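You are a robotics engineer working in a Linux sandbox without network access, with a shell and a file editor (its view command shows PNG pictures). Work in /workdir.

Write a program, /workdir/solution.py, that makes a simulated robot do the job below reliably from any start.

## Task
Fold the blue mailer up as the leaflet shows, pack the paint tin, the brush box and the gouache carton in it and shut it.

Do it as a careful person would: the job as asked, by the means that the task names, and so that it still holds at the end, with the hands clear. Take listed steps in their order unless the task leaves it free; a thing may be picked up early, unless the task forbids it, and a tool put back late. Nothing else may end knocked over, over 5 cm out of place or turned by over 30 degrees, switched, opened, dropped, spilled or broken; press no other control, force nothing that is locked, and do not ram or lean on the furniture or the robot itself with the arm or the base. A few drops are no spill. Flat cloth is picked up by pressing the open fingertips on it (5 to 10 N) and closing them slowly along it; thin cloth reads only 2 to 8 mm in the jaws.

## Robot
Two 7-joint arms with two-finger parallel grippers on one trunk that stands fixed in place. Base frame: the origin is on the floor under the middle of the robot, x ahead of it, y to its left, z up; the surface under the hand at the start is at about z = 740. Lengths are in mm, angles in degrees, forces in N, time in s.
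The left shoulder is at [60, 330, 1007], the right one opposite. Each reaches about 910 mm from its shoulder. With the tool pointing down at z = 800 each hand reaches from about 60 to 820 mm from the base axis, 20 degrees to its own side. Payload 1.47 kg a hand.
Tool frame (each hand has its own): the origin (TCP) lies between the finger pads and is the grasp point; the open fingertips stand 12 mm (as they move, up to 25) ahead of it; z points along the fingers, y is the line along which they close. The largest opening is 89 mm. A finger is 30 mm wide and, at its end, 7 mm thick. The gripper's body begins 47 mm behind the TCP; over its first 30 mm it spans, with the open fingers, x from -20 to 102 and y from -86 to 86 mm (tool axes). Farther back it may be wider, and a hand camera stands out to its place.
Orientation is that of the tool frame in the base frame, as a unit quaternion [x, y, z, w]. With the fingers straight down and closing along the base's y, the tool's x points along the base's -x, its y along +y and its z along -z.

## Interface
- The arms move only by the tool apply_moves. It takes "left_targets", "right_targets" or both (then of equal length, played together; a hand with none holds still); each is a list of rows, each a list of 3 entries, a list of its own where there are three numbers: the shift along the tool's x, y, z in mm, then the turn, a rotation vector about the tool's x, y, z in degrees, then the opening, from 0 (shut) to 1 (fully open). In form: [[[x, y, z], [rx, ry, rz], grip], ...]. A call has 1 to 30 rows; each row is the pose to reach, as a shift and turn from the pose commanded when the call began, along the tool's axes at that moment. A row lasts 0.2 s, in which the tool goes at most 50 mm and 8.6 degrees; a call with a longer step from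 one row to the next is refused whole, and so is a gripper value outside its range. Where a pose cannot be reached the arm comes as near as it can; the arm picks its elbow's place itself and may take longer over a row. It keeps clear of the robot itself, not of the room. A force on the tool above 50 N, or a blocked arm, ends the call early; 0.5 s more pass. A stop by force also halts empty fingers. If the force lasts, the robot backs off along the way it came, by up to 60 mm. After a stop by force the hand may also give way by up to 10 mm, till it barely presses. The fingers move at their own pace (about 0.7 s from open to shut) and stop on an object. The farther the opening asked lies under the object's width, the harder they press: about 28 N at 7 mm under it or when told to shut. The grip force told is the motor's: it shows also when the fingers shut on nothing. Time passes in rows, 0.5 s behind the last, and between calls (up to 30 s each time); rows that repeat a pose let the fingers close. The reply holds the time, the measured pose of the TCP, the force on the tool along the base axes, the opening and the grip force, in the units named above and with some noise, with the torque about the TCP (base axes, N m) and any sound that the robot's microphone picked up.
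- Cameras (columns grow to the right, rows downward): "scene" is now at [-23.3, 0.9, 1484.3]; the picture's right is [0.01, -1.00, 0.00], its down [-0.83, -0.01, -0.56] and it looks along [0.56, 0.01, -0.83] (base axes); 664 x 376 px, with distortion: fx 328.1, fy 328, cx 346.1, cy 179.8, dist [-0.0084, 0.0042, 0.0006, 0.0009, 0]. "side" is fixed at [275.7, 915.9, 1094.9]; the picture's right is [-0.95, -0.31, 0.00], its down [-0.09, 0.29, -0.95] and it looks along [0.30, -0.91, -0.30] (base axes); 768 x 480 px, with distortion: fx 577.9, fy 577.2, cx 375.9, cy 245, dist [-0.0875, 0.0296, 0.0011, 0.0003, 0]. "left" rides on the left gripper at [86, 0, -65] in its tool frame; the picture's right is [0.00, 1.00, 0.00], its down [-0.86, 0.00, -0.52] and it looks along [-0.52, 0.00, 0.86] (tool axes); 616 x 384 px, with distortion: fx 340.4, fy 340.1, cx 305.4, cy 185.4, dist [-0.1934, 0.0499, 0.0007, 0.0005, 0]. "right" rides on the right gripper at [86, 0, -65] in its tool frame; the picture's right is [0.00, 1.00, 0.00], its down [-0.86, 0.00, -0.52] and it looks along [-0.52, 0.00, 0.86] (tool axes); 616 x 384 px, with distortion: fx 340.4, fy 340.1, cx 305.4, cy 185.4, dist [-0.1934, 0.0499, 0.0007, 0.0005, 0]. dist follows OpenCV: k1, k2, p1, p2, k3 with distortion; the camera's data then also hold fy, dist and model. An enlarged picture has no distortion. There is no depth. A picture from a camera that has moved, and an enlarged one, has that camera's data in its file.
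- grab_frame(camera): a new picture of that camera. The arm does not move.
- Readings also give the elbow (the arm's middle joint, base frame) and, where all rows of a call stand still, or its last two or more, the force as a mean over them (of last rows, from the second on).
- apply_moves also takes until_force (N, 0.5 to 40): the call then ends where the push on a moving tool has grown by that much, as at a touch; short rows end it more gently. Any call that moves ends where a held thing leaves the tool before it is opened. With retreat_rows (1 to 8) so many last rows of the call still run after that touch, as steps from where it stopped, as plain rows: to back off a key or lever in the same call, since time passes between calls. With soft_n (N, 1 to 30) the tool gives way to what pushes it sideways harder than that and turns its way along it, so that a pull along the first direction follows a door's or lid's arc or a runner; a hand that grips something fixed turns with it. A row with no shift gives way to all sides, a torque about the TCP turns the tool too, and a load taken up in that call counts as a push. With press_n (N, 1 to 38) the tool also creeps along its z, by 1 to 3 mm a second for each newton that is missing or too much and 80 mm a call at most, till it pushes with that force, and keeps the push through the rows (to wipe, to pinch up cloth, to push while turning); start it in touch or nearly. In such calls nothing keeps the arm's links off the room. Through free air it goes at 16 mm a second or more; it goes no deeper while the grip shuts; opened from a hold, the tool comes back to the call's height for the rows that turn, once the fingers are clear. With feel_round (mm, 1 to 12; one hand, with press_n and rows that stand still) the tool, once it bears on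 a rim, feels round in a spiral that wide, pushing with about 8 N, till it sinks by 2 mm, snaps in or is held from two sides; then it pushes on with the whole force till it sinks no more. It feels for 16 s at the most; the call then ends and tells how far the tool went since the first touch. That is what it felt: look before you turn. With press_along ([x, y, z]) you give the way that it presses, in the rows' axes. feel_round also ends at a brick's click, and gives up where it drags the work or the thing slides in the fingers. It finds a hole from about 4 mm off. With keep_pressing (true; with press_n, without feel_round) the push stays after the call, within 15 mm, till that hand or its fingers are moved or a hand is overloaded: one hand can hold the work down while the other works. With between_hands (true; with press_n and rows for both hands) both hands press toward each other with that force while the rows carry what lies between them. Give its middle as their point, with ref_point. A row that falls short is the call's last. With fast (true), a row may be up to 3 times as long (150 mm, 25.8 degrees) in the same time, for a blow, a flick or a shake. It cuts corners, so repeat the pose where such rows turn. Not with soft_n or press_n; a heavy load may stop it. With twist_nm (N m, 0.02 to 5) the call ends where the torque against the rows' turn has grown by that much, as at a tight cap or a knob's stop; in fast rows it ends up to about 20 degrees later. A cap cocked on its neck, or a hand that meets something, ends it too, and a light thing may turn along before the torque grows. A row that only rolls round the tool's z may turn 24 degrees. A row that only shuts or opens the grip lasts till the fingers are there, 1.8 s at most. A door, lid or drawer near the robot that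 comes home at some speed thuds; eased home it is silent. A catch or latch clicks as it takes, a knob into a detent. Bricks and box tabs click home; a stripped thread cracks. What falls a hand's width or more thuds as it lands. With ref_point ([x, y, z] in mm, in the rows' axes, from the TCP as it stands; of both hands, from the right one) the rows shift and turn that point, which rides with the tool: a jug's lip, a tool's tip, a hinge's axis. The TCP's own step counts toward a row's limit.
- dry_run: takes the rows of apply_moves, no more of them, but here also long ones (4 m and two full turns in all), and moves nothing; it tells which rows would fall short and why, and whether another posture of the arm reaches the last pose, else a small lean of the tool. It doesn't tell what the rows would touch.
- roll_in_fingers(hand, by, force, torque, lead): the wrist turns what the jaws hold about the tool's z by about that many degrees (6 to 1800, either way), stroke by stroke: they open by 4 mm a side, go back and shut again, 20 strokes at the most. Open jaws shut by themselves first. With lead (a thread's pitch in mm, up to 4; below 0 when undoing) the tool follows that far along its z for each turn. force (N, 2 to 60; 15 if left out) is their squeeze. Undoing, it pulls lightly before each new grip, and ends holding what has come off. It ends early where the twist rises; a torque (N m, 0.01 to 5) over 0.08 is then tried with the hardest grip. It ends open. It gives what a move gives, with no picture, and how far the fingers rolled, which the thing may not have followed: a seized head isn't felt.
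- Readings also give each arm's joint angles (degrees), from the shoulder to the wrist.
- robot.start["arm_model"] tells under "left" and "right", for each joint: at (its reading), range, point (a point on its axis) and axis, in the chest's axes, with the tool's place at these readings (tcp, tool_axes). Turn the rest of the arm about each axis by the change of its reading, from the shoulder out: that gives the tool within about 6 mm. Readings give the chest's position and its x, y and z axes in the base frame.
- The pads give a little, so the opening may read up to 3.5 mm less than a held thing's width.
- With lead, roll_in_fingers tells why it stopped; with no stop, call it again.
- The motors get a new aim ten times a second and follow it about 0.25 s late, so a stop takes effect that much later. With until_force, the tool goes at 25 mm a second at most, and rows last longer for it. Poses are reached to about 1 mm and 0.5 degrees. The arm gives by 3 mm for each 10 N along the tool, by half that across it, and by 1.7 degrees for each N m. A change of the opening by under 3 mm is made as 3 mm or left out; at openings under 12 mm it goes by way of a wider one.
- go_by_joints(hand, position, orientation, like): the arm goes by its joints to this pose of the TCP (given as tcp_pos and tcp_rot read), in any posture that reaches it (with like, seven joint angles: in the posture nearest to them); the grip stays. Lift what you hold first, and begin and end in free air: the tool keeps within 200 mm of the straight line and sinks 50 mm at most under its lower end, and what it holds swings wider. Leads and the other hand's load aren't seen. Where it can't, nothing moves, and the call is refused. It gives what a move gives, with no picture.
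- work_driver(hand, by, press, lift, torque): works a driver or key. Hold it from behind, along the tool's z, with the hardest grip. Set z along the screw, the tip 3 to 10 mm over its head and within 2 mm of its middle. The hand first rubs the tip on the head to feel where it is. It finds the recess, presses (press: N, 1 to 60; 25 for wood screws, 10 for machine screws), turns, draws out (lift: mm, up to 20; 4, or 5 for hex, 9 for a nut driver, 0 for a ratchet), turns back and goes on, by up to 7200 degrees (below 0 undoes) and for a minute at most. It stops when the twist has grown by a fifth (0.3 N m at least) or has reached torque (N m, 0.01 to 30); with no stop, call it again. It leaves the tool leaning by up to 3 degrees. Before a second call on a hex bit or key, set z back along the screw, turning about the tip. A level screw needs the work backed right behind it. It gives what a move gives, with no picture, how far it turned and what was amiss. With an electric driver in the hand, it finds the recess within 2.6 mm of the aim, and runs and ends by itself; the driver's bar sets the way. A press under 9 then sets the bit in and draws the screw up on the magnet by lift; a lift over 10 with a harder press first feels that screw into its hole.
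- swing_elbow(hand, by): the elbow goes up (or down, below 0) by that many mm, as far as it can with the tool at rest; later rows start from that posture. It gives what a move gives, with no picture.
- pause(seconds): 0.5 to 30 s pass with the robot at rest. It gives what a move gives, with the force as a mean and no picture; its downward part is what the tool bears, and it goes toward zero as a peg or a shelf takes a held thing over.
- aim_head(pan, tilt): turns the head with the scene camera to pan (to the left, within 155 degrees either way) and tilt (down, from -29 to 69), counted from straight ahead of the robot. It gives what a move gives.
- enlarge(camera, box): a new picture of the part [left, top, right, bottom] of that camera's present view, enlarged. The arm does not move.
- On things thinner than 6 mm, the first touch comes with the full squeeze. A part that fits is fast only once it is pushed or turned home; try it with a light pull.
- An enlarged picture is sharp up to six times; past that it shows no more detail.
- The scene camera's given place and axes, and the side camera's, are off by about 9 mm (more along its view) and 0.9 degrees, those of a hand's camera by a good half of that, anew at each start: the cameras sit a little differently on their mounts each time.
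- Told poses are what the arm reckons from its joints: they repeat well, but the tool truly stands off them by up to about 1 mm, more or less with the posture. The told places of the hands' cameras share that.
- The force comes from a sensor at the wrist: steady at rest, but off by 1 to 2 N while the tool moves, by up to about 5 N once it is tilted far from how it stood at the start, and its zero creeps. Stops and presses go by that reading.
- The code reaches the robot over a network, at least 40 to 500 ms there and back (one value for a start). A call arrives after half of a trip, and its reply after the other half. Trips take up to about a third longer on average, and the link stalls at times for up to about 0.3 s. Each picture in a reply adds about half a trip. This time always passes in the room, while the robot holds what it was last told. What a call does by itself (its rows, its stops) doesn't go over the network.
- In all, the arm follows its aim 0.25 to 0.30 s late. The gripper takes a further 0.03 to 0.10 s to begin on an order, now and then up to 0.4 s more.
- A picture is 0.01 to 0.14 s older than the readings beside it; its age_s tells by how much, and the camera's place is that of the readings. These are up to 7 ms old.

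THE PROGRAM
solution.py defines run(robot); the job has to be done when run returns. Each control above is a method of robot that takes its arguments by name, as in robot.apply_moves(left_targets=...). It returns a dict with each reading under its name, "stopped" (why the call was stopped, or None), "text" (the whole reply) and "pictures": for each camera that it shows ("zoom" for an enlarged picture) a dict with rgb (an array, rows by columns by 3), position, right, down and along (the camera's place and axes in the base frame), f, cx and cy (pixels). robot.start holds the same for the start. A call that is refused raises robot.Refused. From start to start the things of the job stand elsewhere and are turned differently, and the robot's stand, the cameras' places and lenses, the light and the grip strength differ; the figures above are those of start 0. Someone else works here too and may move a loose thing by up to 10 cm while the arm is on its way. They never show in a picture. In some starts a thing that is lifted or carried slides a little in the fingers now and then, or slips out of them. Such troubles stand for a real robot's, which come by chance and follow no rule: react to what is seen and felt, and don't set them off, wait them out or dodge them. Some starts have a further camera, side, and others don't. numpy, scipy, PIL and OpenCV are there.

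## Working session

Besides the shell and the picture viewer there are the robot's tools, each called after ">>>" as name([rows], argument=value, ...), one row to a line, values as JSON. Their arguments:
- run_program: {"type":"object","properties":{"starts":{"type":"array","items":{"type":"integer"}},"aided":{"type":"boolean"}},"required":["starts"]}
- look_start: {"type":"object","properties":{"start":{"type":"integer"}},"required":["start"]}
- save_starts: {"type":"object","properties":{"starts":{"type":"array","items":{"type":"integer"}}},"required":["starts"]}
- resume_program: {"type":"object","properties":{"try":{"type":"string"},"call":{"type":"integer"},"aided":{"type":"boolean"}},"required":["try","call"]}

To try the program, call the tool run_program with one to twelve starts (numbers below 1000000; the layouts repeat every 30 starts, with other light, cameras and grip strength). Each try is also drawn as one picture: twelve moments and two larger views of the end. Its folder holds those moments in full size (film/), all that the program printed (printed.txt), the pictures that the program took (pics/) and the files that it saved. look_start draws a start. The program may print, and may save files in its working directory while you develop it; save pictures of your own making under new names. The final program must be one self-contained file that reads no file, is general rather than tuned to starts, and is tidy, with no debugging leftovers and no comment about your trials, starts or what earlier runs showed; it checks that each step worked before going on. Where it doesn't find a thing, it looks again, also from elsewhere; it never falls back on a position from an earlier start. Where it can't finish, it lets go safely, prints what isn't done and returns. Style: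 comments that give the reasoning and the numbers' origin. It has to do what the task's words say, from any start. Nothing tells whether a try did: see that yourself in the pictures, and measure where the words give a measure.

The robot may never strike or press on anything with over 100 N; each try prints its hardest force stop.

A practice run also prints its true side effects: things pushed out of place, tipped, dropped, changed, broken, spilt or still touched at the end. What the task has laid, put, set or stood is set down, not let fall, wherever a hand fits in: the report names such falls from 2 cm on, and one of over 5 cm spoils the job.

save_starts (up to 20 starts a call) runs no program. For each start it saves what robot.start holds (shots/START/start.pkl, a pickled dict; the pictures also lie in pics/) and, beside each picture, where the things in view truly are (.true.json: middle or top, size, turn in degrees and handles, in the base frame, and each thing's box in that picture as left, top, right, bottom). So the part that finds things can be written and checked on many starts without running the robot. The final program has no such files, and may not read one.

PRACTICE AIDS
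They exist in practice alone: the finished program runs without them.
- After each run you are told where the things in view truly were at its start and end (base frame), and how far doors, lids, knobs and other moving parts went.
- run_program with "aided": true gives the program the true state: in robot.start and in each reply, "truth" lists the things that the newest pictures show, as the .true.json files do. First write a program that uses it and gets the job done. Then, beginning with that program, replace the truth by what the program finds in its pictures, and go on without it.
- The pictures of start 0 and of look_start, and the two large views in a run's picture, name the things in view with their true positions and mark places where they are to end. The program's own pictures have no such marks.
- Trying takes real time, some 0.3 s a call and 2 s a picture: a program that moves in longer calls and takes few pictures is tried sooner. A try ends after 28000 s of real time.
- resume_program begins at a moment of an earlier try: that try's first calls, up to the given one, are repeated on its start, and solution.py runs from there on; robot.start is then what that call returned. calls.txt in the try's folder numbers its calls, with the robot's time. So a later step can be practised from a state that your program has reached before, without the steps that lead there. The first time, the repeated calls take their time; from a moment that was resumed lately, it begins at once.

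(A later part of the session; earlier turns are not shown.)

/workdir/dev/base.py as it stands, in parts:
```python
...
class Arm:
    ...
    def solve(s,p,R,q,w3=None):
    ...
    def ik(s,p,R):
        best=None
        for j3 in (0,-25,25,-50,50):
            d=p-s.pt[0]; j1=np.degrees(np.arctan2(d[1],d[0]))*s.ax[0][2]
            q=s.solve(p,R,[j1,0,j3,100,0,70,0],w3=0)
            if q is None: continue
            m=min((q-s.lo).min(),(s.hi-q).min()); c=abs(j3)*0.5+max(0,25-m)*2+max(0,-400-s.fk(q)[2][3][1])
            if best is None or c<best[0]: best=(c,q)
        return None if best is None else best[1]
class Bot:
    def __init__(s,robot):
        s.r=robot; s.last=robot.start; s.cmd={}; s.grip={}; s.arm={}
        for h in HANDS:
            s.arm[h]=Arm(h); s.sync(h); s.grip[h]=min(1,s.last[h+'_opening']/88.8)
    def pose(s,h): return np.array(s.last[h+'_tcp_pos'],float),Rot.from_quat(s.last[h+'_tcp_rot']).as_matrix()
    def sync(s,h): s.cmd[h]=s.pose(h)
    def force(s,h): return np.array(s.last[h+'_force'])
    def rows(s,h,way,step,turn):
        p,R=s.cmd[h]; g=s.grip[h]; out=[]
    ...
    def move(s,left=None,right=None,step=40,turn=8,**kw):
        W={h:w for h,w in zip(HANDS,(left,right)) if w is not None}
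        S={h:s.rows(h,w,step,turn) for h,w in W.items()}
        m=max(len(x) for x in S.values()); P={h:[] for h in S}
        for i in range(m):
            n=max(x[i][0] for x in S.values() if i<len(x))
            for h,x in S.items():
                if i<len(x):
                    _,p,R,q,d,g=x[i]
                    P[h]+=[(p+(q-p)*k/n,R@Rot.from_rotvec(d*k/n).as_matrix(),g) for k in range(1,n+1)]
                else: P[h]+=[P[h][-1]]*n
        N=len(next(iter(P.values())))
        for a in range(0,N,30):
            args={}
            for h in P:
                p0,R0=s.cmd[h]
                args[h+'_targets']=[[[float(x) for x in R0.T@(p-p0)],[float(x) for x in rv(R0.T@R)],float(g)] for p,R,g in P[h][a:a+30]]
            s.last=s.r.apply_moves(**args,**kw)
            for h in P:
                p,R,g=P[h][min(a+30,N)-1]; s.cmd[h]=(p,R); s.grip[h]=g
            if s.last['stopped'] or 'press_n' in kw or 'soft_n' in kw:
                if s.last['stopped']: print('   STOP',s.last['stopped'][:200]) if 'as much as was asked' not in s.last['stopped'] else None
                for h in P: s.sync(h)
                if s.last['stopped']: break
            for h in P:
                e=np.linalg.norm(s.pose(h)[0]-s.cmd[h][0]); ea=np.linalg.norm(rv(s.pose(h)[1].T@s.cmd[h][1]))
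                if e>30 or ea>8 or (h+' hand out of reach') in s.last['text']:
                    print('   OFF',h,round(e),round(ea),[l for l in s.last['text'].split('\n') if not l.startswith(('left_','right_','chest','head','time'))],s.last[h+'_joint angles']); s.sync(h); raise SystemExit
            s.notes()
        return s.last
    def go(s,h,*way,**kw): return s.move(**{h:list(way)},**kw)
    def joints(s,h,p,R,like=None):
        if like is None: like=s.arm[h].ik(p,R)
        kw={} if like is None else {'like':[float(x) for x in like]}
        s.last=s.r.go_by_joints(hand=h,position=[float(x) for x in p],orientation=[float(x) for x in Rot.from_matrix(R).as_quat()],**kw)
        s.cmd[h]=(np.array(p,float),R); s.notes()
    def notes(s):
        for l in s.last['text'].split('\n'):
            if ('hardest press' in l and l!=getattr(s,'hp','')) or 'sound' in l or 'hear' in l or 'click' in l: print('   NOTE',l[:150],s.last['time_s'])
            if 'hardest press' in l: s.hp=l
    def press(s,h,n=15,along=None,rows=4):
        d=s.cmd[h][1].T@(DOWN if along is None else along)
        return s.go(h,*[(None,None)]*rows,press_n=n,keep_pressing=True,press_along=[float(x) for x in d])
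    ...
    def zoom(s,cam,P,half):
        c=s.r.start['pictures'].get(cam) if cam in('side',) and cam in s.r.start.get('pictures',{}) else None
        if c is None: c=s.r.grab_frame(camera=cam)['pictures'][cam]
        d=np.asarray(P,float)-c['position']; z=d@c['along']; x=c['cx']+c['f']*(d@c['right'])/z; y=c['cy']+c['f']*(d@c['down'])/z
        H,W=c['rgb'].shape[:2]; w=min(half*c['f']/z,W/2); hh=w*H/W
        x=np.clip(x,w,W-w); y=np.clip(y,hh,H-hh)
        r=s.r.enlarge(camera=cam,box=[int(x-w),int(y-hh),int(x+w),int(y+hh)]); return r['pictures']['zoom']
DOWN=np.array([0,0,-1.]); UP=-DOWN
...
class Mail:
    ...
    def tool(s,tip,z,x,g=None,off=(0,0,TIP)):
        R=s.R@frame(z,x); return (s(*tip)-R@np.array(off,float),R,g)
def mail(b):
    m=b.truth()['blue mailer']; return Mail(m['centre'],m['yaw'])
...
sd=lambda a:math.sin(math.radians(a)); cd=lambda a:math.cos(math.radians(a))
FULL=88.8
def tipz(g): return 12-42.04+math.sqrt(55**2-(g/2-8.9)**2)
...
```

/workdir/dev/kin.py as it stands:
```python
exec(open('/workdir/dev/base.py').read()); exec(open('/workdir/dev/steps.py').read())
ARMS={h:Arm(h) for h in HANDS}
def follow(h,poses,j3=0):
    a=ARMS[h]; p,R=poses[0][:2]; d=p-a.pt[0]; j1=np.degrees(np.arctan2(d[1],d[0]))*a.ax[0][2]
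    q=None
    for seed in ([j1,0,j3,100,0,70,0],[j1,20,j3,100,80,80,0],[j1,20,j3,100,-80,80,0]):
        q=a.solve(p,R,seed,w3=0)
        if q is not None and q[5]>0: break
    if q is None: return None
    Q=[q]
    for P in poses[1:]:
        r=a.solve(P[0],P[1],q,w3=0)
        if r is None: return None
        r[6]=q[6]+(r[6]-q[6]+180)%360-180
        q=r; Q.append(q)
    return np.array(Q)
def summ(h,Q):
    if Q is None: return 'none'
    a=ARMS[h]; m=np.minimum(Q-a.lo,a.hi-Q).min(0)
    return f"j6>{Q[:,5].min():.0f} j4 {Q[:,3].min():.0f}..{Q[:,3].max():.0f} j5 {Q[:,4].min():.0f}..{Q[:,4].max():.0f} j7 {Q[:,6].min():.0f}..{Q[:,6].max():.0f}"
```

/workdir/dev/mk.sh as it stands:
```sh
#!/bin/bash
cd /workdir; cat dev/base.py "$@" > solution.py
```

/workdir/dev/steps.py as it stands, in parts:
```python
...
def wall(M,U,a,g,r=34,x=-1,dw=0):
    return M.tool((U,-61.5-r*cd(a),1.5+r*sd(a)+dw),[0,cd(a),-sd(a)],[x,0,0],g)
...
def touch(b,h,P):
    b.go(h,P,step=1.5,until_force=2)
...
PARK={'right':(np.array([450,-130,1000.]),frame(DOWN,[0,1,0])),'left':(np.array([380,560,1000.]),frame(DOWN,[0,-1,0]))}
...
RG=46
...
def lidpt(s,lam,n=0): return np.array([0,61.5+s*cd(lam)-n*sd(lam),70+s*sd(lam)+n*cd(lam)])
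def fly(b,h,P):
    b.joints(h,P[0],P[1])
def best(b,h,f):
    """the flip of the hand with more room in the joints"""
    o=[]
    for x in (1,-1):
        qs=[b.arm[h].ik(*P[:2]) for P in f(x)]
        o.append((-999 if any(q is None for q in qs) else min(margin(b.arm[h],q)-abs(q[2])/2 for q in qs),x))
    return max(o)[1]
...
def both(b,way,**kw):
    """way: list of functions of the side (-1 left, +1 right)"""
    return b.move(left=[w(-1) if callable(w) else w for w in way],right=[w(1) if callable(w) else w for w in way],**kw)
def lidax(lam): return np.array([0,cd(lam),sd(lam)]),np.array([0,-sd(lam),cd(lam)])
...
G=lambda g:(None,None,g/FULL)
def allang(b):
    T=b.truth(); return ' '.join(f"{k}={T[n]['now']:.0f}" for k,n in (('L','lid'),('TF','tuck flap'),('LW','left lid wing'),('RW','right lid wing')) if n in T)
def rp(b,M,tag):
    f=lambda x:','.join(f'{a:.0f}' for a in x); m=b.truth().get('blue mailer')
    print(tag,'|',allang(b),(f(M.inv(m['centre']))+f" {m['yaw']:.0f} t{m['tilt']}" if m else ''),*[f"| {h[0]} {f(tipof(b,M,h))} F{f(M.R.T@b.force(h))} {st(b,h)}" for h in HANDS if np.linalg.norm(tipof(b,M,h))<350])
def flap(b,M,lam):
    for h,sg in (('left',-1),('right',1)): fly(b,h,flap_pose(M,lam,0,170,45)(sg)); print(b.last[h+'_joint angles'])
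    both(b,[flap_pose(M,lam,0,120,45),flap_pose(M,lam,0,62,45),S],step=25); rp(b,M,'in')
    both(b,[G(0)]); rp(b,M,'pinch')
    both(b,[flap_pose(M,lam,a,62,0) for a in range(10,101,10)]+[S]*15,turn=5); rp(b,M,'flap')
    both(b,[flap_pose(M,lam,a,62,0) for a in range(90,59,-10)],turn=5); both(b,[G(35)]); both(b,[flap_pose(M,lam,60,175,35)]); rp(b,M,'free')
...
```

View /workdir/view/r.png

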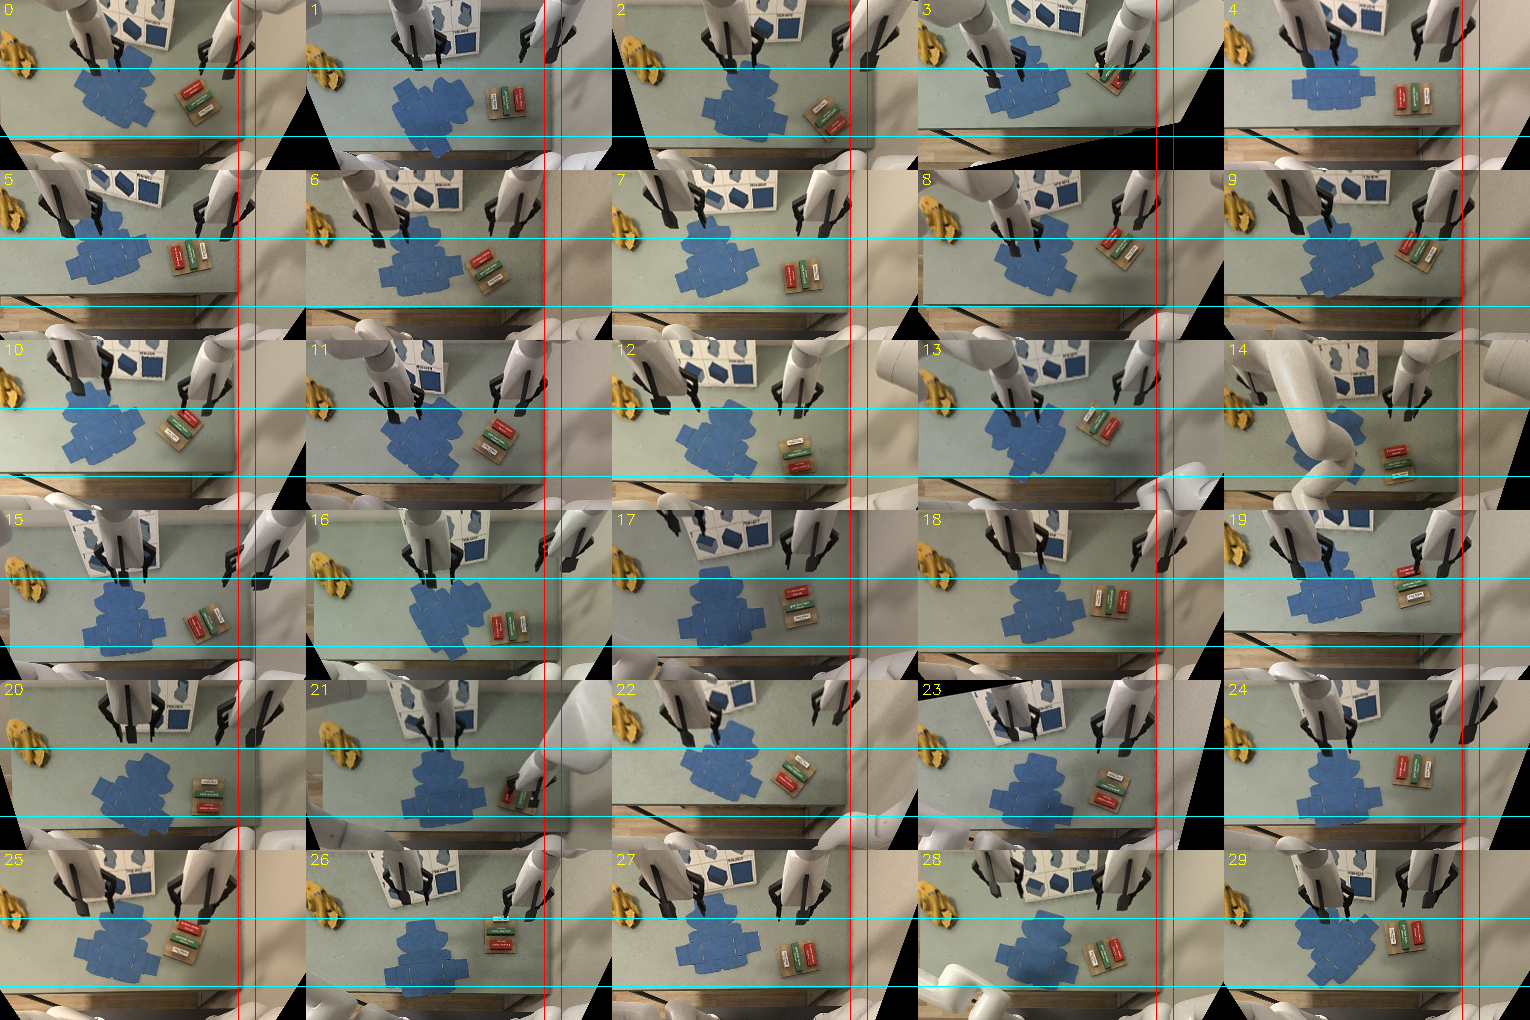

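```bash
cd /workdir; cat >> dev/kin.py <<'E'
def score(h,Q):
    if Q is None: return -99
    a=ARMS[h]; Q=Q.copy(); mid=(Q[:,6].min()+Q[:,6].max())/2; Q[:,6]-=360*round(mid/360)
    m=np.minimum(Q-a.lo,a.hi-Q).min(0); m[3]=min(Q[:,3].min()-35,181-Q[:,3].max()+10)
    return min(m.min(),Q[:,5].min())
def pinch_flap(M,lam,a,beta,sg,fx,U=60,r=30,back=0,g=0):
    l=lidax(lam+a)[0]; o=np.array([sg,0,0.]); d=o*cd(beta)+l*sd(beta); x=fx*(l*cd(beta)-o*sd(beta))
    return M.tool(lidpt(117,lam)+l*r+o*U+d*back,-d,x,g/FULL)
def pinch_wing(M,lam,om,gam,sg,fx,r=25,s=71,back=0,g=0):
    l,n=lidax(lam); e=np.array([sg*cd(om),0,0])+n*sd(om); d=e*cd(gam)+l*sd(gam); x=fx*(l*cd(gam)-e*sd(gam))
    return M.tool(lidpt(s,lam)+[sg*91.7,0,0]+e*r+d*back,-d,x,g/FULL)
E
cat > dev/t2.py <<'E'
exec(open('/workdir/dev/kin.py').read())
import itertools
res=[]
for (y,yaw),lam,beta,fx,(h,sg) in itertools.product(((130,-90),(130,-100),(130,-80)),(25,45,60),(20,40,60),(1,-1),(('left',-1),('right',1))):
    sc=[]
    for x in (350,460):
        M=Mail((x,y),yaw)
        sc.append(score(h,follow(h,[pinch_flap(M,lam,0,beta,sg,fx,back=60)]+[pinch_flap(M,lam,a,beta,sg,fx) for a in range(0,126,25)]+[pinch_flap(M,lam,75,beta,sg,fx,back=60)])))
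    res.append((round(min(sc)),[round(s) for s in sc],y,yaw,lam,beta,fx,h))
for r in sorted(res,reverse=True)[:14]: print(r)
res=[]
for (y,yaw),lam,gam,fx in itertools.product(((130,-90),(130,-100),(130,-80)),(15,25,38,50),(0,15,30),(1,-1)):
    sc=[]
    for x in (350,460):
        M=Mail((x,y),yaw)
        for h,sg in (('left',-1),('right',1)):
            sc.append(score(h,follow(h,[pinch_wing(M,lam,0,gam,sg,fx,back=50)]+[pinch_wing(M,lam,a,gam,sg,fx) for a in (0,20,40,60,75,90,70)]+[pinch_wing(M,lam,50,gam,sg,fx,back=50)])))
    res.append((round(min(sc)),[round(s) for s in sc],y,yaw,lam,gam,fx))
for r in sorted(res,reverse=True)[:14]: print(r)
E
time python3 dev/t2.py
```

```text
(39, [39, 48], 130, -90, 60, 20, -1, 'left')
(38, [41, 38], 130, -90, 45, 20, -1, 'right')
(37, [37, 45], 130, -90, 60, 20, -1, 'right')
(35, [35, 49], 130, -80, 45, 20, -1, 'left')
(33, [33, 43], 130, -100, 25, 20, -1, 'right')
(32, [51, 32], 130, -80, 60, 20, -1, 'right')
(29, [29, 49], 130, -80, 60, 20, -1, 'left')
(28, [44, 28], 130, -90, 45, 20, -1, 'left')
(27, [49, 27], 130, -100, 60, 20, -1, 'left')
(27, [41, 27], 130, -80, 25, 20, -1, 'left')
(25, [25, 35], 130, -100, 45, 20, -1, 'right')
(24, [24, 30], 130, -90, 60, 40, -1, 'left')
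(21, [21, 31], 130, -100, 60, 20, -1, 'right')
(20, [20, 21], 130, -80, 45, 40, -1, 'left')
(25, [46, 38, 25, 43], 130, -90, 15, 15, 1)
(25, [34, 25, 32, 34], 130, -90, 25, 15, 1)
(22, [39, 31, 22, 38], 130, -90, 38, 30, 1)
(21, [22, 21, 24, 31], 130, -80, 15, 0, 1)
(20, [32, 31, 34, 20], 130, -80, 25, 15, 1)
(19, [23, 19, 21, 23], 130, -80, 50, 30, 1)
(16, [25, 16, 29, 24], 130, -90, 15, 0, 1)
(13, [25, 13, 25, 21], 130, -90, 50, 30, 1)
(12, [16, 12, 15, 20], 130, -80, 38, 15, 1)
(11, [43, 45, 47, 11], 130, -80, 15, 15, 1)
(8, [25, 8, 9, 14], 130, -100, 50, 30, 1)
(8, [18, 8, 20, 14], 130, -90, 38, 15, 1)
(7, [26, 7, 29, 15], 130, -100, 15, 0, 1)
(6, [9, 6, 10, 15], 130, -80, 25, 0, 1)
real	0m7.917s
user	0m7.843s
sys	0m0.103s
```

```bash
cd /workdir; python3 - <<'E'
import re
s=open('dev/base.py').read()
s=s.replace("""                if s.last['stopped']: break
""","""                if s.last['stopped'] and not any(k in s.last['stopped'] for k in ('as much as was asked','left the tool')): raise SystemExit
                if s.last['stopped']: s.notes(); break
""")
s=s.replace("""            s.last=s.r.apply_moves(**args,**kw)
""","""            q0={h:s.last[h+'_joint angles'] for h in P}
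            s.last=s.r.apply_moves(**args,**kw)
            if not s.last['stopped'] and 'press_n' not in kw:
                LOG.extend((h,q0[h],s.cmd[h],P[h][a:a+30],s.last[h+'_joint angles']) for h in P); pickle.dump(LOG,open('log.pkl','wb'))
""")
s=s.replace("class Bot:","LOG=[]\nclass Bot:")
s=s.replace("""            q=s.solve(p,R,[j1,0,j3,100,0,70,0],w3=0)
            if q is None: continue
""","""            for seed in ([j1,0,j3,100,0,70,0],[j1,20,j3,100,80,80,0],[j1,20,j3,100,-80,80,0]):
                q=s.solve(p,R,seed,w3=0)
                if q is not None and q[5]>0: break
            if q is None: continue
""")
s=s.replace("""        kw={} if like is None else {'like':[float(x) for x in like]}
""","""        if like is None: print('NO IK',h,p); raise SystemExit
        kw={'like':[float(x) for x in like]}
""")
open('dev/base.py','w').write(s)
s=open('dev/steps.py').read()
i=s.index('def flap(b,M,lam)')
k=open('dev/kin.py').read(); j=k.index('def pinch_flap')
s=s[:i]+k[j:]+'''def jj(b): print('   J',[int(x) for x in b.last['left_joint angles']],[int(x) for x in b.last['right_joint angles']],b.last['right_elbow'])
def flap(b,M,lam,top=120):
    h='right'; P=lambda a,back=0,g=0: pinch_flap(M,lam,a,24,1,-1,U=62,back=back,g=g)
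    fly(b,h,P(0,100,45)); jj(b)
    b.go(h,P(0,50,45),P(0,0,45),S,step=25); rp(b,M,'in')
    b.go(h,G(0)); rp(b,M,'pinch')
    b.go(h,*[P(a) for a in range(10,top+1,10)],*[S]*30,turn=5); rp(b,M,'flap'); jj(b)
    b.go(h,*[P(a) for a in range(top-10,69,-10)],turn=5); b.go(h,G(35)); b.go(h,P(70,100,35)); rp(b,M,'free')
def wings(b,M,lam0,lam=28,gam=18):
    W=lambda om,back=0,g=0,lam=lam: (lambda sg: pinch_wing(M,lam,om,gam,sg,1,back=back,g=g))
    for h,sg in (('left',-1),('right',1)): fly(b,h,W(0,90,45,lam0)(sg))
    jj(b); both(b,[W(0,50,45,lam0),W(0,0,45,lam0),S],step=25); both(b,[G(0)]); rp(b,M,'pinch')
    both(b,[W(a) for a in range(10,91,10)]+[S]*10,turn=5); rp(b,M,'wings'); jj(b)
    both(b,[W(a) for a in range(80,59,-10)]+[W(50,lam=lam0)],turn=5); both(b,[G(30)]); both(b,[W(50,70,30,lam0)]); rp(b,M,'free'); jj(b)
def crush(b,M,lam,fx=1,top=80):
    def A(u,g,c=0,lam=lam):
        l,n=lidax(lam); return lambda sg: M.tool(lidpt(71,lam,g/2-1.5-c)+[sg*u,0,0],[-sg,0,0],l*fx,g/FULL,off=(0,0,tipz(g)))
    for h,sg in (('left',-1),('right',1)): fly(b,h,A(190,46,4)(sg))
    jj(b); both(b,[A(130,46,4)],step=20)
    both(b,[A(90,46,2)],step=8); rp(b,M,'sweep')
    both(b,[A(52,44),S],step=8); rp(b,M,'sweep')
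    both(b,[A(52,g) for g in (40,36,32,28,24,20)]+[S]*3,step=8); rp(b,M,'squeezed')
    both(b,[A(52,20,0,l) for l in np.linspace(lam,top,12)]+[S]*20,turn=5); rp(b,M,'raised'); jj(b)
    end=38+0.63*(top-38)
    both(b,[A(52,20,0,l) for l in np.linspace(top,end,4)],turn=5); rp(b,M,'back')
    both(b,[A(52,g,0,end) for g in (26,32,38,44)]+[A(150,44,3,end)],step=15); rp(b,M,'free')
'''
open('dev/steps.py','w').write(s)
open('dev/kin.py','w').write(k[:j])
E
cat > dev/e11.py <<'E'
def run(robot):
    b=Bot(robot); M=Mail((461,151),-72); N=Mail((440,130),-90); h='left'
    fly(b,h,wall(M,-45,90,0.4,130)); b.go(h,wall(M,-45,90,0.3,RG),S); b.go(h,G(0)); b.go(h,wall(N,-45,90,0,RG),S,step=10,turn=3); M=N
    b.go(h,G(30)); b.go(h,wall(M,-45,90,0.3,140)); b.joints('left',*PARK['left']); rp(b,M,'moved')
    flap(b,M,38); wings(b,M,38); crush(b,M,38,-1,120)
    b.zoom('scene',M(0,30,100),220)
E
dev/mk.sh dev/steps.py dev/e11.py
```

```text
(no output)
```

>>> resume_program(try="041_start0", call=135, aided=true)

```text
start 0: the program ran to its end; ended at 446 s after 34 calls; force stops 0; side effects: kit mailer lid is still touched; kit mailer left dust is still touched; picture: runs/043_start0/film.png
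truly, at the start (base frame, mm): blue mailer middle [510.0, 226.0, 741.0], turned -120.0 degrees; paint tin middle [546.0, -226.0, 757.0], turned -57.0 degrees; blue mailer inside top [514.0, 224.0, 743.0], turned -120.0 degrees; brush box middle [480.0, -268.0, 757.0], turned -57.0 degrees; gouache carton middle [424.0, -304.0, 757.0], turned -57.0 degrees; blue mailer right front ear middle [365.0, 163.0, 741.0], turned to -0.0 degrees (shut 90.0, open 0.0); blue mailer right outer wall middle [441.0, 107.0, 741.0], turned to 0.0 degrees (shut 90.0, open 0.0); blue mailer right wall top middle [422.0, 74.0, 741.0], turned to 0.0 degrees (shut 90.0, open 0.0); blue mailer front wall middle [427.0, 274.0, 741.0], turned to 0.0 degrees (shut 90.0, open 0.0); goods board middle [487.0, -264.0, 744.0], turned -57.0 degrees; blue mailer right inner wall middle [404.0, 42.0, 741.0], turned to 0.0 degrees (shut 90.0, open 0.0); blue mailer right back ear middle [529.0, 69.0, 741.0], turned to 0.0 degrees (shut 90.0, open 0.0); blue mailer back wall middle [594.0, 178.0, 741.0], turned to -0.0 degrees (shut 90.0, open 0.0); blue mailer left front ear middle [492.0, 384.0, 741.0], turned to -0.0 degrees (shut 90.0, open 0.0); blue mailer left outer wall middle [579.0, 346.0, 741.0], turned to 0.0 degrees (shut 90.0, open 0.0); blue mailer right lid wing middle [617.0, 29.0, 741.0], turned to 0.0 degrees (shut 90.0, open 0.0)
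truly, at the end (base frame, mm): blue mailer middle [444.0, 240.0, 741.0], turned -90.0 degrees; paint tin middle [444.0, 238.0, 768.0], turned -89.0 degrees; blue mailer inside top [448.0, 240.0, 743.0], turned -90.0 degrees; brush box middle [483.0, 242.0, 751.0], turned -90.0 degrees; gouache carton middle [440.0, 239.0, 751.0], turned -90.0 degrees; blue mailer left lid wing middle [487.0, 314.0, 871.0], turned to 135.3 degrees (shut 90.0, open 0.0); blue mailer lid middle [506.0, 241.0, 870.0], turned to -0.5 degrees (shut 90.0, open 0.0); blue mailer tuck flap middle [477.0, 241.0, 941.0], turned to 68.8 degrees (shut 90.0, open 0.0); blue mailer left wall top middle [443.0, 341.0, 811.0], turned to 82.6 degrees (shut 90.0, open 0.0); blue mailer left inner wall middle [443.0, 337.0, 777.0], turned to 96.8 degrees (shut 90.0, open 0.0); blue mailer left outer wall middle [443.0, 344.0, 776.0], turned to 89.6 degrees (shut 90.0, open 0.0); blue mailer back wall middle [505.0, 241.0, 776.0], turned to 90.2 degrees (shut 90.0, open 0.0); blue mailer left front ear middle [409.0, 340.0, 775.0], turned to 89.6 degrees (shut 90.0, open 0.0); blue mailer front wall middle [382.0, 240.0, 776.0], turned to 89.9 degrees (shut 90.0, open 0.0); blue mailer right lid wing middle [482.0, 139.0, 871.0], turned to 69.0 degrees (shut 90.0, open 0.0); blue mailer right wall top middle [445.0, 140.0, 811.0], turned to 82.8 degrees (shut 90.0, open 0.0)
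truly, parts that move: blue mailer right front ear turns from 90 (shut) to 0 (open) degrees: -0 at the start, -0 to 89.6 on the way, 89.6 at the end; blue mailer right outer wall turns from 90 (shut) to 0 (open) degrees: 0 at the start, 0 to 89.6 on the way, 89.6 at the end; blue mailer right wall top turns from 90 (shut) to 0 (open) degrees: 0 at the start, 0 to 82.8 on the way, 82.8 at the end; blue mailer front wall turns from 90 (shut) to 0 (open) degrees: 0 at the start, 0 to 89.9 on the way, 89.9 at the end; blue mailer right inner wall turns from 90 (shut) to 0 (open) degrees: 0 at the start, 0 to 96.6 on the way, 96.6 at the end; blue mailer right back ear turns from 90 (shut) to 0 (open) degrees: 0 at the start, 0 to 89.6 on the way, 89.6 at the end; blue mailer back wall turns from 90 (shut) to 0 (open) degrees: -0 at the start, -0 to 91.1 on the way, 90.2 at the end; blue mailer left front ear turns from 90 (shut) to 0 (open) degrees: -0 at the start, -0 to 89.6 on the way, 89.6 at the end
moved | L=-50 TF=-1 RW=-1 1,-0,1 -90 t0
   J [-34, -15, 0, 127, 0, 67, -125] [3, 57, 2, 60, 68, 95, 113] [334.1, -313.0, 1122.1]
in | L=-50 TF=-1 LW=0 RW=-1 1,-0,1 -90 t0 | r 62,177,160 F1,1,-1 g=45.6/0N
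pinch | L=-51 TF=-0 LW=0 RW=-1 1,-0,1 -90 t0 | r 62,177,161 F0,0,-0 g=2.7/25N
flap | L=-52 TF=120 LW=0 RW=-1 1,-2,1 -90 t0 | r 63,127,155 F0,3,2 g=2.7/25N
   J [-34, -15, 0, 127, 0, 67, -125] [17, 24, 7, 123, 127, 57, -47] [219.0, -273.8, 1252.1]
free | L=-51 TF=69 LW=0 RW=-1 1,-2,1 -90 t0 | r 153,131,209 F1,1,-1 g=34.8/0N
   J [-26, 57, 1, 70, 53, 112, -84] [0, 45, 0, 91, 71, 91, -85] [304.9, -332.1, 1175.1]
pinch | L=-52 TF=69 LW=-0 RW=-0 1,-2,2 -90 t0 | l -117,117,114 F-1,1,1 g=3.2/25N | r 116,117,115 F0,-0,2 g=2.7/25N
wings | L=-63 TF=69 LW=90 RW=89 -0,-3,2 -90 t0 | l -92,113,127 F0,-0,3 g=2.7/24N | r 92,112,125 F2,1,-1 g=3.2/25N
   J [15, 5, -2, 127, -3, 37, 15] [60, 27, -25, 98, 7, 48, 34] [167.9, -186.1, 1244.0]
free | L=-52 TF=69 LW=48 RW=48 -0,-3,1 -90 t0 | l -150,91,183 F0,0,0 g=30.0/0N | r 151,91,182 F1,1,-1 g=30.0/0N
   J [-4, -1, -6, 129, 49, 57, -60] [29, 4, -2, 126, 58, 32, -39] [124.9, -297.0, 1296.2]
   J [-30, 48, 0, 96, 64, 106, 83] [-1, 38, 1, 113, 89, 89, 79] [284.1, -335.0, 1202.0]
sweep | L=-57 TF=69 LW=91 RW=92 1,-5,1 -90 t0 | l -92,106,129 F-6,1,1 g=46.4/0N | r 91,106,128 F4,0,-1 g=46.4/1N
sweep | L=-51 TF=69 LW=145 RW=107 -27,-7,1 -89 t0 | l -53,105,130 F-3,2,-0 g=43.5/0N | r 52,104,129 F2,-1,-1 g=43.2/0N
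squeezed | L=-54 TF=69 LW=165 RW=120 -29,-7,1 -89 t0 | l -53,112,121 F-1,1,1 g=20.0/0N | r 53,112,121 F0,0,-0 g=19.7/2N
   STOP stopped in row 20 (right hand): the held thing left the tool; the commanded pose is now the measured one
raised | L=9 TF=69 LW=166 RW=118 -32,-7,1 -90 t0 | l -53,34,136 F-2,1,-1 g=20.0/0N | r 54,34,137 F2,1,0 g=19.2/1N
   J [-26, 31, 9, 125, 71, 92, 8] [10, 32, 9, 124, 105, 78, 6] [255.1, -283.9, 1227.2]
back | L=-6 TF=69 LW=165 RW=117 -32,-3,3 -90 t1 | l -54,54,141 F-4,1,-1 g=20.0/0N | r 53,54,140 F3,-0,-2 g=18.9/1N
free | L=-0 TF=69 LW=135 RW=69 -110,4,1 -90 t0 | l -149,44,141 F-0,2,-0 g=44.3/1N | r 149,44,141 F1,1,-2 g=44.0/0N
```

```bash
cd /workdir; python3 - <<'E'
s=open('dev/base.py').read()
s=s.replace("""        for a in range(0,N,30):
            args={}
""","""        a=-30
        while a+30<N:
            a+=30; args={}
""")
s=s.replace("""                if s.last['stopped']: s.notes(); break
""","""                if s.last['stopped'] and 'left the tool' in s.last['stopped']:
                    import re; a+=int(re.search(r'row (\\d+)',s.last['stopped']).group(1))-1-30; a=min(a,N-31); s.notes(); continue
                if s.last['stopped']: s.notes(); break
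""")
open('dev/base.py','w').write(s)
s=open('dev/steps.py').read()
i=s.index('def wings(b,M,lam0')
s=s[:i]+'''def wings(b,M,lam0,lam=28,gam=18,top=120):
    W=lambda om,back=0,g=0,lam=lam: (lambda sg: pinch_wing(M,lam,om,gam,sg,1,back=back,g=g))
    for h,sg in (('left',-1),('right',1)): fly(b,h,W(0,90,45,lam0)(sg))
    both(b,[W(0,50,45,lam0),W(0,0,45,lam0),S],step=25); both(b,[G(0)]); rp(b,M,'pinch')
    both(b,[W(a) for a in range(10,91,10)]+[S]*10,turn=5); rp(b,M,'wings')
    both(b,[W(a) for a in range(80,59,-10)]+[W(50,lam=lam0)],turn=5)
    def A(u,g,c=0,lam=lam0):
        l,n=lidax(lam); return lambda sg: M.tool(lidpt(71,lam,g/2-1.5-c)+[sg*u,0,0],[-sg,0,0],-l,g/FULL,off=(0,0,tipz(g)))
    arc=lambda a,r=42,lam=lam0: A(91.7+r*cd(a)+1.5*sd(a),r*sd(a)-1.5*cd(a)+1.5,0,lam)
    for h,sg in (('right',1),('left',-1)):
        b.go(h,G(30)); b.go(h,W(50,70,30,lam0)(sg)); fly(b,h,A(190,46,4)(sg))
        b.go(h,A(130,46,4)(sg),step=20); b.go(h,A(92,45,1)(sg),step=8); rp(b,M,'sweep')
        b.go(h,*[arc(a)(sg) for a in (100,110,120,130,137,144,150,156,162)],S,S,S,step=8); rp(b,M,'squeezed')
    both(b,[arc(162,lam=l) for l in np.linspace(lam0,top,12)]+[S]*20,turn=5); rp(b,M,'raised')
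    end=top-24
    both(b,[arc(162,lam=l) for l in np.linspace(top,end,4)],turn=5); rp(b,M,'back')
    both(b,[A(52,g,0,end) for g in (26,34,42,50,58,66,72)]+[S,S]); rp(b,M,'open'); both(b,[A(170,72,3,end)],step=15); rp(b,M,'free')
def steady(b,M,h='left',sg=-1,v=-15):
    P=lambda w,x: M.tool((sg*103,v,w),[-sg*sd(20),0,-cd(20)],[0,x,0],0)
    x=best(b,h,lambda x:[P(72,x)]); fly(b,h,P(150,x)); b.go(h,P(82,x),S); touch(b,h,P(55,x)); b.press(h,12); rp(b,M,'held')
def shut(b,M,h='right',U=15,g=58):
    def V(lam,a,r,x):
        l,n=lidax(lam+a); return M.tool(lidpt(117,lam)+l*r-1.5*n+[U,g/2,0],DOWN,[x,0,0],g/FULL,off=(0,0,tipz(g)))
    x=1; up=lambda P,d:(P[0]+UP*d,P[1],P[2])
    fly(b,h,up(V(97,69,45,x),60)); jj(b); b.go(h,V(97,69,45,x),S)
    for c in ((108,77,44),(120,86,42),(135,98,38),(142,106,35),(150,111,30),(158,108,23)):
        b.go(h,V(*c,x),step=6); rp(b,M,str(c))
    B=lambda lam,s,d=0: M.tool(lidpt(s,lam,-1.5)+[U,-g/2,-d],DOWN,[x,0,0],g/FULL,off=(0,0,tipz(g)))
    for c in ((163,62),(170,78),(178,85),(180,85,3),(180,85,6)):
        b.go(h,B(*c),S,step=4); rp(b,M,str(c))
    b.last=b.r.pause(seconds=8); b.go(h,B(180,85,-70),step=10); rp(b,M,'let go'); b.last=b.r.pause(seconds=8); rp(b,M,'later')
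'''
open('dev/steps.py','w').write(s)
E
cat > dev/e11.py <<'E'
def run(robot):
    b=Bot(robot); M=Mail((440,130),-90)
    wings(b,M,38); M=mail(b); steady(b,M); shut(b,M)
    b.go('left',(b.cmd['left'][0]+UP*80,None)); b.joints('right',*PARK['right']); b.joints('left',*PARK['left'])
    b.zoom('scene',M(0,30,100),220)
E
dev/mk.sh dev/steps.py dev/e11.py; sed -n 136,156p runs/043_start0/calls.txt | tr '\n' ';'
```

```text
136 358.3 s go_by_joints;137 359.9 s apply_moves;138 361.3 s apply_moves;139 363.4 s apply_moves;140 364.9 s apply_moves;141 366.3 s apply_moves;142 372.0 s go_by_joints;143 376.4 s go_by_joints;144 378.2 s apply_moves;145 379.6 s apply_moves;146 386.4 s apply_moves;147 391.9 s apply_moves;148 394.7 s apply_moves;149 396.1 s apply_moves;150 397.6 s apply_moves;151 400.0 s go_by_joints;152 403.2 s go_by_joints;153 405.0 s apply_moves;154 406.4 s apply_moves;155 413.0 s apply_moves;156 415.8 s apply_moves;
```

>>> resume_program(try="043_start0", call=150, aided=true)

```text
start 0: the program ran to its end; ended at 466 s after 26 calls; force stops 1, the hardest at 57 N; side effects: kit mailer left dust is still touched; picture: runs/044_start0/film.png
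truly, at the start (base frame, mm): blue mailer middle [510.0, 226.0, 741.0], turned -120.0 degrees; paint tin middle [546.0, -226.0, 757.0], turned -57.0 degrees; blue mailer inside top [514.0, 224.0, 743.0], turned -120.0 degrees; brush box middle [480.0, -268.0, 757.0], turned -57.0 degrees; gouache carton middle [424.0, -304.0, 757.0], turned -57.0 degrees; blue mailer right front ear middle [365.0, 163.0, 741.0], turned to -0.0 degrees (shut 90.0, open 0.0); blue mailer right outer wall middle [441.0, 107.0, 741.0], turned to 0.0 degrees (shut 90.0, open 0.0); blue mailer right wall top middle [422.0, 74.0, 741.0], turned to 0.0 degrees (shut 90.0, open 0.0); blue mailer front wall middle [427.0, 274.0, 741.0], turned to 0.0 degrees (shut 90.0, open 0.0); goods board middle [487.0, -264.0, 744.0], turned -57.0 degrees; blue mailer right inner wall middle [404.0, 42.0, 741.0], turned to 0.0 degrees (shut 90.0, open 0.0); blue mailer right back ear middle [529.0, 69.0, 741.0], turned to 0.0 degrees (shut 90.0, open 0.0); blue mailer back wall middle [594.0, 178.0, 741.0], turned to -0.0 degrees (shut 90.0, open 0.0); blue mailer left front ear middle [492.0, 384.0, 741.0], turned to -0.0 degrees (shut 90.0, open 0.0); blue mailer left outer wall middle [579.0, 346.0, 741.0], turned to 0.0 degrees (shut 90.0, open 0.0); blue mailer right lid wing middle [617.0, 29.0, 741.0], turned to 0.0 degrees (shut 90.0, open 0.0)
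truly, at the end (base frame, mm): blue mailer middle [407.0, 62.0, 741.0], turned -73.0 degrees; paint tin middle [410.0, 67.0, 768.0], turned -77.0 degrees; blue mailer inside top [410.0, 63.0, 743.0], turned -73.0 degrees; brush box middle [442.0, 72.0, 751.0], turned -76.0 degrees; gouache carton middle [401.0, 61.0, 751.0], turned -76.0 degrees; blue mailer right lid wing middle [461.0, -19.0, 868.0], turned to 87.3 degrees (shut 90.0, open 0.0); blue mailer left lid wing middle [407.0, 167.0, 868.0], turned to 69.9 degrees (shut 90.0, open 0.0); blue mailer right wall top middle [435.0, -34.0, 811.0], turned to 82.8 degrees (shut 90.0, open 0.0); blue mailer right outer wall middle [436.0, -38.0, 776.0], turned to 89.6 degrees (shut 90.0, open 0.0); blue mailer right inner wall middle [434.0, -31.0, 777.0], turned to 96.6 degrees (shut 90.0, open 0.0); blue mailer right back ear middle [468.0, -25.0, 775.0], turned to 89.6 degrees (shut 90.0, open 0.0); blue mailer left wall top middle [378.0, 158.0, 810.0], turned to 94.9 degrees (shut 90.0, open 0.0); blue mailer right front ear middle [403.0, -44.0, 775.0], turned to 89.6 degrees (shut 90.0, open 0.0); blue mailer lid middle [459.0, 77.0, 870.0], turned to 6.7 degrees (shut 90.0, open 0.0); blue mailer tuck flap middle [424.0, 67.0, 937.0], turned to 68.8 degrees (shut 90.0, open 0.0); blue mailer left outer wall middle [377.0, 161.0, 776.0], turned to 89.6 degrees (shut 90.0, open 0.0)
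truly, parts that move: blue mailer right front ear turns from 90 (shut) to 0 (open) degrees: -0 at the start, -0 to 89.6 on the way, 89.6 at the end; blue mailer right outer wall turns from 90 (shut) to 0 (open) degrees: 0 at the start, 0 to 89.6 on the way, 89.6 at the end; blue mailer right wall top turns from 90 (shut) to 0 (open) degrees: 0 at the start, 0 to 82.8 on the way, 82.8 at the end; blue mailer front wall turns from 90 (shut) to 0 (open) degrees: 0 at the start, 0 to 89.9 on the way, 89.9 at the end; blue mailer right inner wall turns from 90 (shut) to 0 (open) degrees: 0 at the start, 0 to 96.6 on the way, 96.6 at the end; blue mailer right back ear turns from 90 (shut) to 0 (open) degrees: 0 at the start, 0 to 89.6 on the way, 89.6 at the end; blue mailer back wall turns from 90 (shut) to 0 (open) degrees: -0 at the start, -0 to 90.9 on the way, 90.7 at the end; blue mailer left front ear turns from 90 (shut) to 0 (open) degrees: -0 at the start, -0 to -0 on the way, -0 at the end
pinch | L=-52 TF=69 LW=-0 RW=-0 1,-2,2 -90 t0 | l -117,117,114 F-1,1,1 g=3.2/25N | r 117,117,115 F0,-0,2 g=3.2/26N
wings | L=-62 TF=69 LW=90 RW=90 -0,-2,2 -90 t0 | l -92,113,127 F0,-1,5 g=2.7/24N | r 92,113,125 F2,1,-1 g=3.2/25N
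sweep | L=-53 TF=69 LW=50 RW=91 -0,-2,1 -90 t0 | l -110,106,130 F-2,1,4 g=3.2/24N | r 91,106,129 F2,0,-1 g=45.1/1N
   STOP stopped in row 11 (right hand): the held thing left the tool; the commanded pose is now the measured one
squeezed | L=-53 TF=69 LW=51 RW=162 -4,-5,1 -91 t0 | l -111,106,130 F-1,1,0 g=3.2/25N | r 53,113,120 F0,-0,1 g=16.5/0N
sweep | L=-53 TF=69 LW=94 RW=162 -3,-4,1 -91 t0 | l -92,106,129 F-3,1,-0 g=44.0/0N | r 53,113,119 F1,0,0 g=16.5/0N
squeezed | L=-53 TF=69 LW=116 RW=168 33,-2,1 -90 t0 | l -54,114,119 F-4,1,2 g=16.7/2N | r 54,113,119 F2,1,-1 g=16.5/0N
   STOP stopped in row 21 (left hand): the held thing left the tool; the commanded pose is now the measured one
raised | L=28 TF=69 LW=115 RW=168 34,-1,1 -89 t0 | l -54,21,128 F-4,0,1 g=15.9/1N | r 54,22,130 F5,-1,3 g=16.7/0N
back | L=4 TF=69 LW=115 RW=167 34,-0,2 -89 t0 | l -54,48,139 F-4,0,-3 g=15.9/1N | r 54,48,140 F4,1,-0 g=16.7/1N
open | L=12 TF=69 LW=114 RW=137 29,-23,1 -83 t0 | l -46,20,137 F-3,1,0 g=72.4/0N | r 46,20,137 F2,1,-1 g=72.4/0N
free | L=4 LW=68 RW=87 30,-22,1 -83 t0 | l -163,23,137 F-1,1,-1 g=72.4/0N | r 163,23,138 F0,1,-1 g=72.1/0N
   STOP stopped in row 3 (left hand): the force on the tool passed its limit at 57 N (the readings are from after the stop); the commanded pose is now the measured one
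```

```bash
cd /workdir; sed -n 150,166p runs/044_start0/calls.txt | tr '\n' ';'; cat > dev/e12.py <<'E'
def run(robot):
    b=Bot(robot); M=Mail((438,130),-90); b.grip['left']=0; h='right'; lam0=38; sg=1
    def A(u,g,c=0,lam=lam0):
        l,n=lidax(lam); return M.tool(lidpt(71,lam,g/2-1.5-c)+[sg*u,0,0],[-sg,0,0],-l,g/FULL,off=(0,0,tipz(g)))
    arc=lambda a,r=42,lam=lam0: A(91.7+r*cd(a)+1.5*sd(a),r*sd(a)-1.5*cd(a)+1.5,0,lam)
    rp(b,M,'start')
    for top,T in ((150,8),(165,1),(165,8),(178,1),(178,8),(178,30)):
        b.go(h,*[arc(a) for a in list(range(100,top,10))+[top]],S,S,step=8); b.last=b.r.pause(seconds=T); rp(b,M,f'sq {top} {T}')
        b.go(h,*[arc(a) for a in range(top-8,95,-10)],A(110,46,1),step=8); a=allang(b); b.last=b.r.pause(seconds=5); print('   ->',a,'|',allang(b))
        b.go(h,A(92,45,1),step=8)
E
dev/mk.sh dev/steps.py dev/e12.py
```

```text
150 397.6 s apply_moves;151 400.0 s go_by_joints;152 403.2 s go_by_joints;153 405.0 s apply_moves;154 406.4 s apply_moves;155 413.0 s apply_moves;156 416.4 s apply_moves;157 417.8 s apply_moves;158 419.8 s apply_moves;159 423.1 s go_by_joints;160 424.5 s apply_moves;161 426.3 s apply_moves;162 429.4 s apply_moves;163 430.6 s apply_moves;164 431.8 s apply_moves;165 433.0 s apply_moves;166 436.8 s go_by_joints;
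```

>>> resume_program(try="044_start0", call=161, aided=true)

```text
start 0: the program ran to its end; ended at 566 s after 30 calls; force stops 0; side effects: kit mailer left dust is still touched; picture: runs/045_start0/film.png
truly, at the start (base frame, mm): blue mailer middle [510.0, 226.0, 741.0], turned -120.0 degrees; paint tin middle [546.0, -226.0, 757.0], turned -57.0 degrees; blue mailer inside top [514.0, 224.0, 743.0], turned -120.0 degrees; brush box middle [480.0, -268.0, 757.0], turned -57.0 degrees; gouache carton middle [424.0, -304.0, 757.0], turned -57.0 degrees; blue mailer right front ear middle [365.0, 163.0, 741.0], turned to -0.0 degrees (shut 90.0, open 0.0); blue mailer right outer wall middle [441.0, 107.0, 741.0], turned to 0.0 degrees (shut 90.0, open 0.0); blue mailer right wall top middle [422.0, 74.0, 741.0], turned to 0.0 degrees (shut 90.0, open 0.0); blue mailer front wall middle [427.0, 274.0, 741.0], turned to 0.0 degrees (shut 90.0, open 0.0); goods board middle [487.0, -264.0, 744.0], turned -57.0 degrees; blue mailer right inner wall middle [404.0, 42.0, 741.0], turned to 0.0 degrees (shut 90.0, open 0.0); blue mailer right back ear middle [529.0, 69.0, 741.0], turned to 0.0 degrees (shut 90.0, open 0.0); blue mailer back wall middle [594.0, 178.0, 741.0], turned to -0.0 degrees (shut 90.0, open 0.0); blue mailer left front ear middle [492.0, 384.0, 741.0], turned to -0.0 degrees (shut 90.0, open 0.0); blue mailer left outer wall middle [579.0, 346.0, 741.0], turned to 0.0 degrees (shut 90.0, open 0.0); blue mailer right lid wing middle [617.0, 29.0, 741.0], turned to 0.0 degrees (shut 90.0, open 0.0)
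truly, at the end (base frame, mm): blue mailer middle [434.0, 132.0, 741.0], turned -91.0 degrees; paint tin middle [431.0, 136.0, 768.0], turned -97.0 degrees; blue mailer inside top [438.0, 132.0, 743.0], turned -91.0 degrees; brush box middle [468.0, 131.0, 751.0], turned -94.0 degrees; blue mailer left lid wing middle [535.0, 239.0, 862.0], turned to 50.5 degrees (shut 90.0, open 0.0); blue mailer right lid wing middle [529.0, 44.0, 867.0], turned to 103.7 degrees (shut 90.0, open 0.0); blue mailer lid middle [545.0, 130.0, 846.0], turned to -52.9 degrees (shut 90.0, open 0.0); blue mailer right back ear middle [467.0, 31.0, 775.0], turned to 89.5 degrees (shut 90.0, open 0.0); blue mailer right wall top middle [433.0, 32.0, 811.0], turned to 82.8 degrees (shut 90.0, open 0.0); blue mailer tuck flap middle [585.0, 129.0, 912.0], turned to 68.7 degrees (shut 90.0, open 0.0); blue mailer left wall top middle [436.0, 232.0, 811.0], turned to 82.5 degrees (shut 90.0, open 0.0); blue mailer left back ear middle [470.0, 231.0, 775.0], turned to 89.5 degrees (shut 90.0, open 0.0); blue mailer right outer wall middle [433.0, 28.0, 776.0], turned to 89.6 degrees (shut 90.0, open 0.0); blue mailer right inner wall middle [433.0, 35.0, 777.0], turned to 96.5 degrees (shut 90.0, open 0.0); blue mailer left outer wall middle [436.0, 235.0, 776.0], turned to 89.6 degrees (shut 90.0, open 0.0); blue mailer left inner wall middle [436.0, 228.0, 777.0], turned to 96.8 degrees (shut 90.0, open 0.0)
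truly, parts that move: blue mailer right front ear turns from 90 (shut) to 0 (open) degrees: -0 at the start, -0 to -0 on the way, -0 at the end; blue mailer right outer wall turns from 90 (shut) to 0 (open) degrees: 0 at the start, 0 to 89.6 on the way, 89.6 at the end; blue mailer right wall top turns from 90 (shut) to 0 (open) degrees: 0 at the start, 0 to 82.8 on the way, 82.8 at the end; blue mailer front wall turns from 90 (shut) to 0 (open) degrees: 0 at the start, 0 to 89.9 on the way, 89.9 at the end; blue mailer right inner wall turns from 90 (shut) to 0 (open) degrees: 0 at the start, 0 to 96.6 on the way, 96.5 at the end; blue mailer right back ear turns from 90 (shut) to 0 (open) degrees: 0 at the start, 0 to 89.6 on the way, 89.5 at the end; blue mailer back wall turns from 90 (shut) to 0 (open) degrees: -0 at the start, -0 to 90 on the way, 89.1 at the end; blue mailer left front ear turns from 90 (shut) to 0 (open) degrees: -0 at the start, -0 to -0 on the way, -0 at the end
start | L=-53 TF=69 LW=50 RW=91 0,0,1 -90 t0 | l -110,108,130 F-2,1,4 g=3.2/25N | r 91,108,129 F2,0,-1 g=45.1/0N
sq 150 8 | L=-52 TF=69 LW=54 RW=161 -10,-3,5 -92 t2 | l -116,110,131 F-10,1,6 g=2.7/24N | r 63,114,119 F9,0,-1 g=27.3/5N
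   -> L=-53 TF=69 LW=51 RW=92 | L=-53 TF=69 LW=51 RW=92
sq 165 1 | L=-53 TF=69 LW=51 RW=166 -4,-3,1 -91 t0 | l -110,108,130 F-3,2,5 g=3.2/25N | r 52,114,118 F-0,-0,0 g=14.0/1N
   -> L=-53 TF=69 LW=51 RW=95 | L=-53 TF=69 LW=51 RW=95
sq 165 8 | L=-53 TF=69 LW=51 RW=165 -3,-3,1 -91 t0 | l -110,108,130 F-3,1,5 g=3.2/25N | r 53,114,118 F1,-0,-0 g=13.5/1N
   -> L=-53 TF=69 LW=51 RW=97 | L=-53 TF=69 LW=51 RW=97
sq 178 1 | L=-52 TF=69 LW=51 RW=172 -4,-3,2 -90 t0 | l -111,108,130 F-4,1,4 g=3.2/25N | r 53,117,117 F8,-0,5 g=8.4/11N
   -> L=-53 TF=69 LW=50 RW=102 | L=-53 TF=69 LW=50 RW=102
sq 178 8 | L=-52 TF=69 LW=51 RW=172 -4,-3,2 -91 t0 | l -111,109,130 F-4,2,4 g=3.2/25N | r 53,117,117 F7,-1,5 g=8.4/16N
   -> L=-53 TF=69 LW=50 RW=104 | L=-53 TF=69 LW=50 RW=104
sq 178 30 | L=-52 TF=69 LW=51 RW=172 -4,-3,2 -91 t0 | l -111,108,130 F-6,1,4 g=3.2/25N | r 52,117,117 F7,-1,4 g=8.4/15N
   -> L=-53 TF=69 LW=50 RW=104 | L=-53 TF=69 LW=50 RW=104
```

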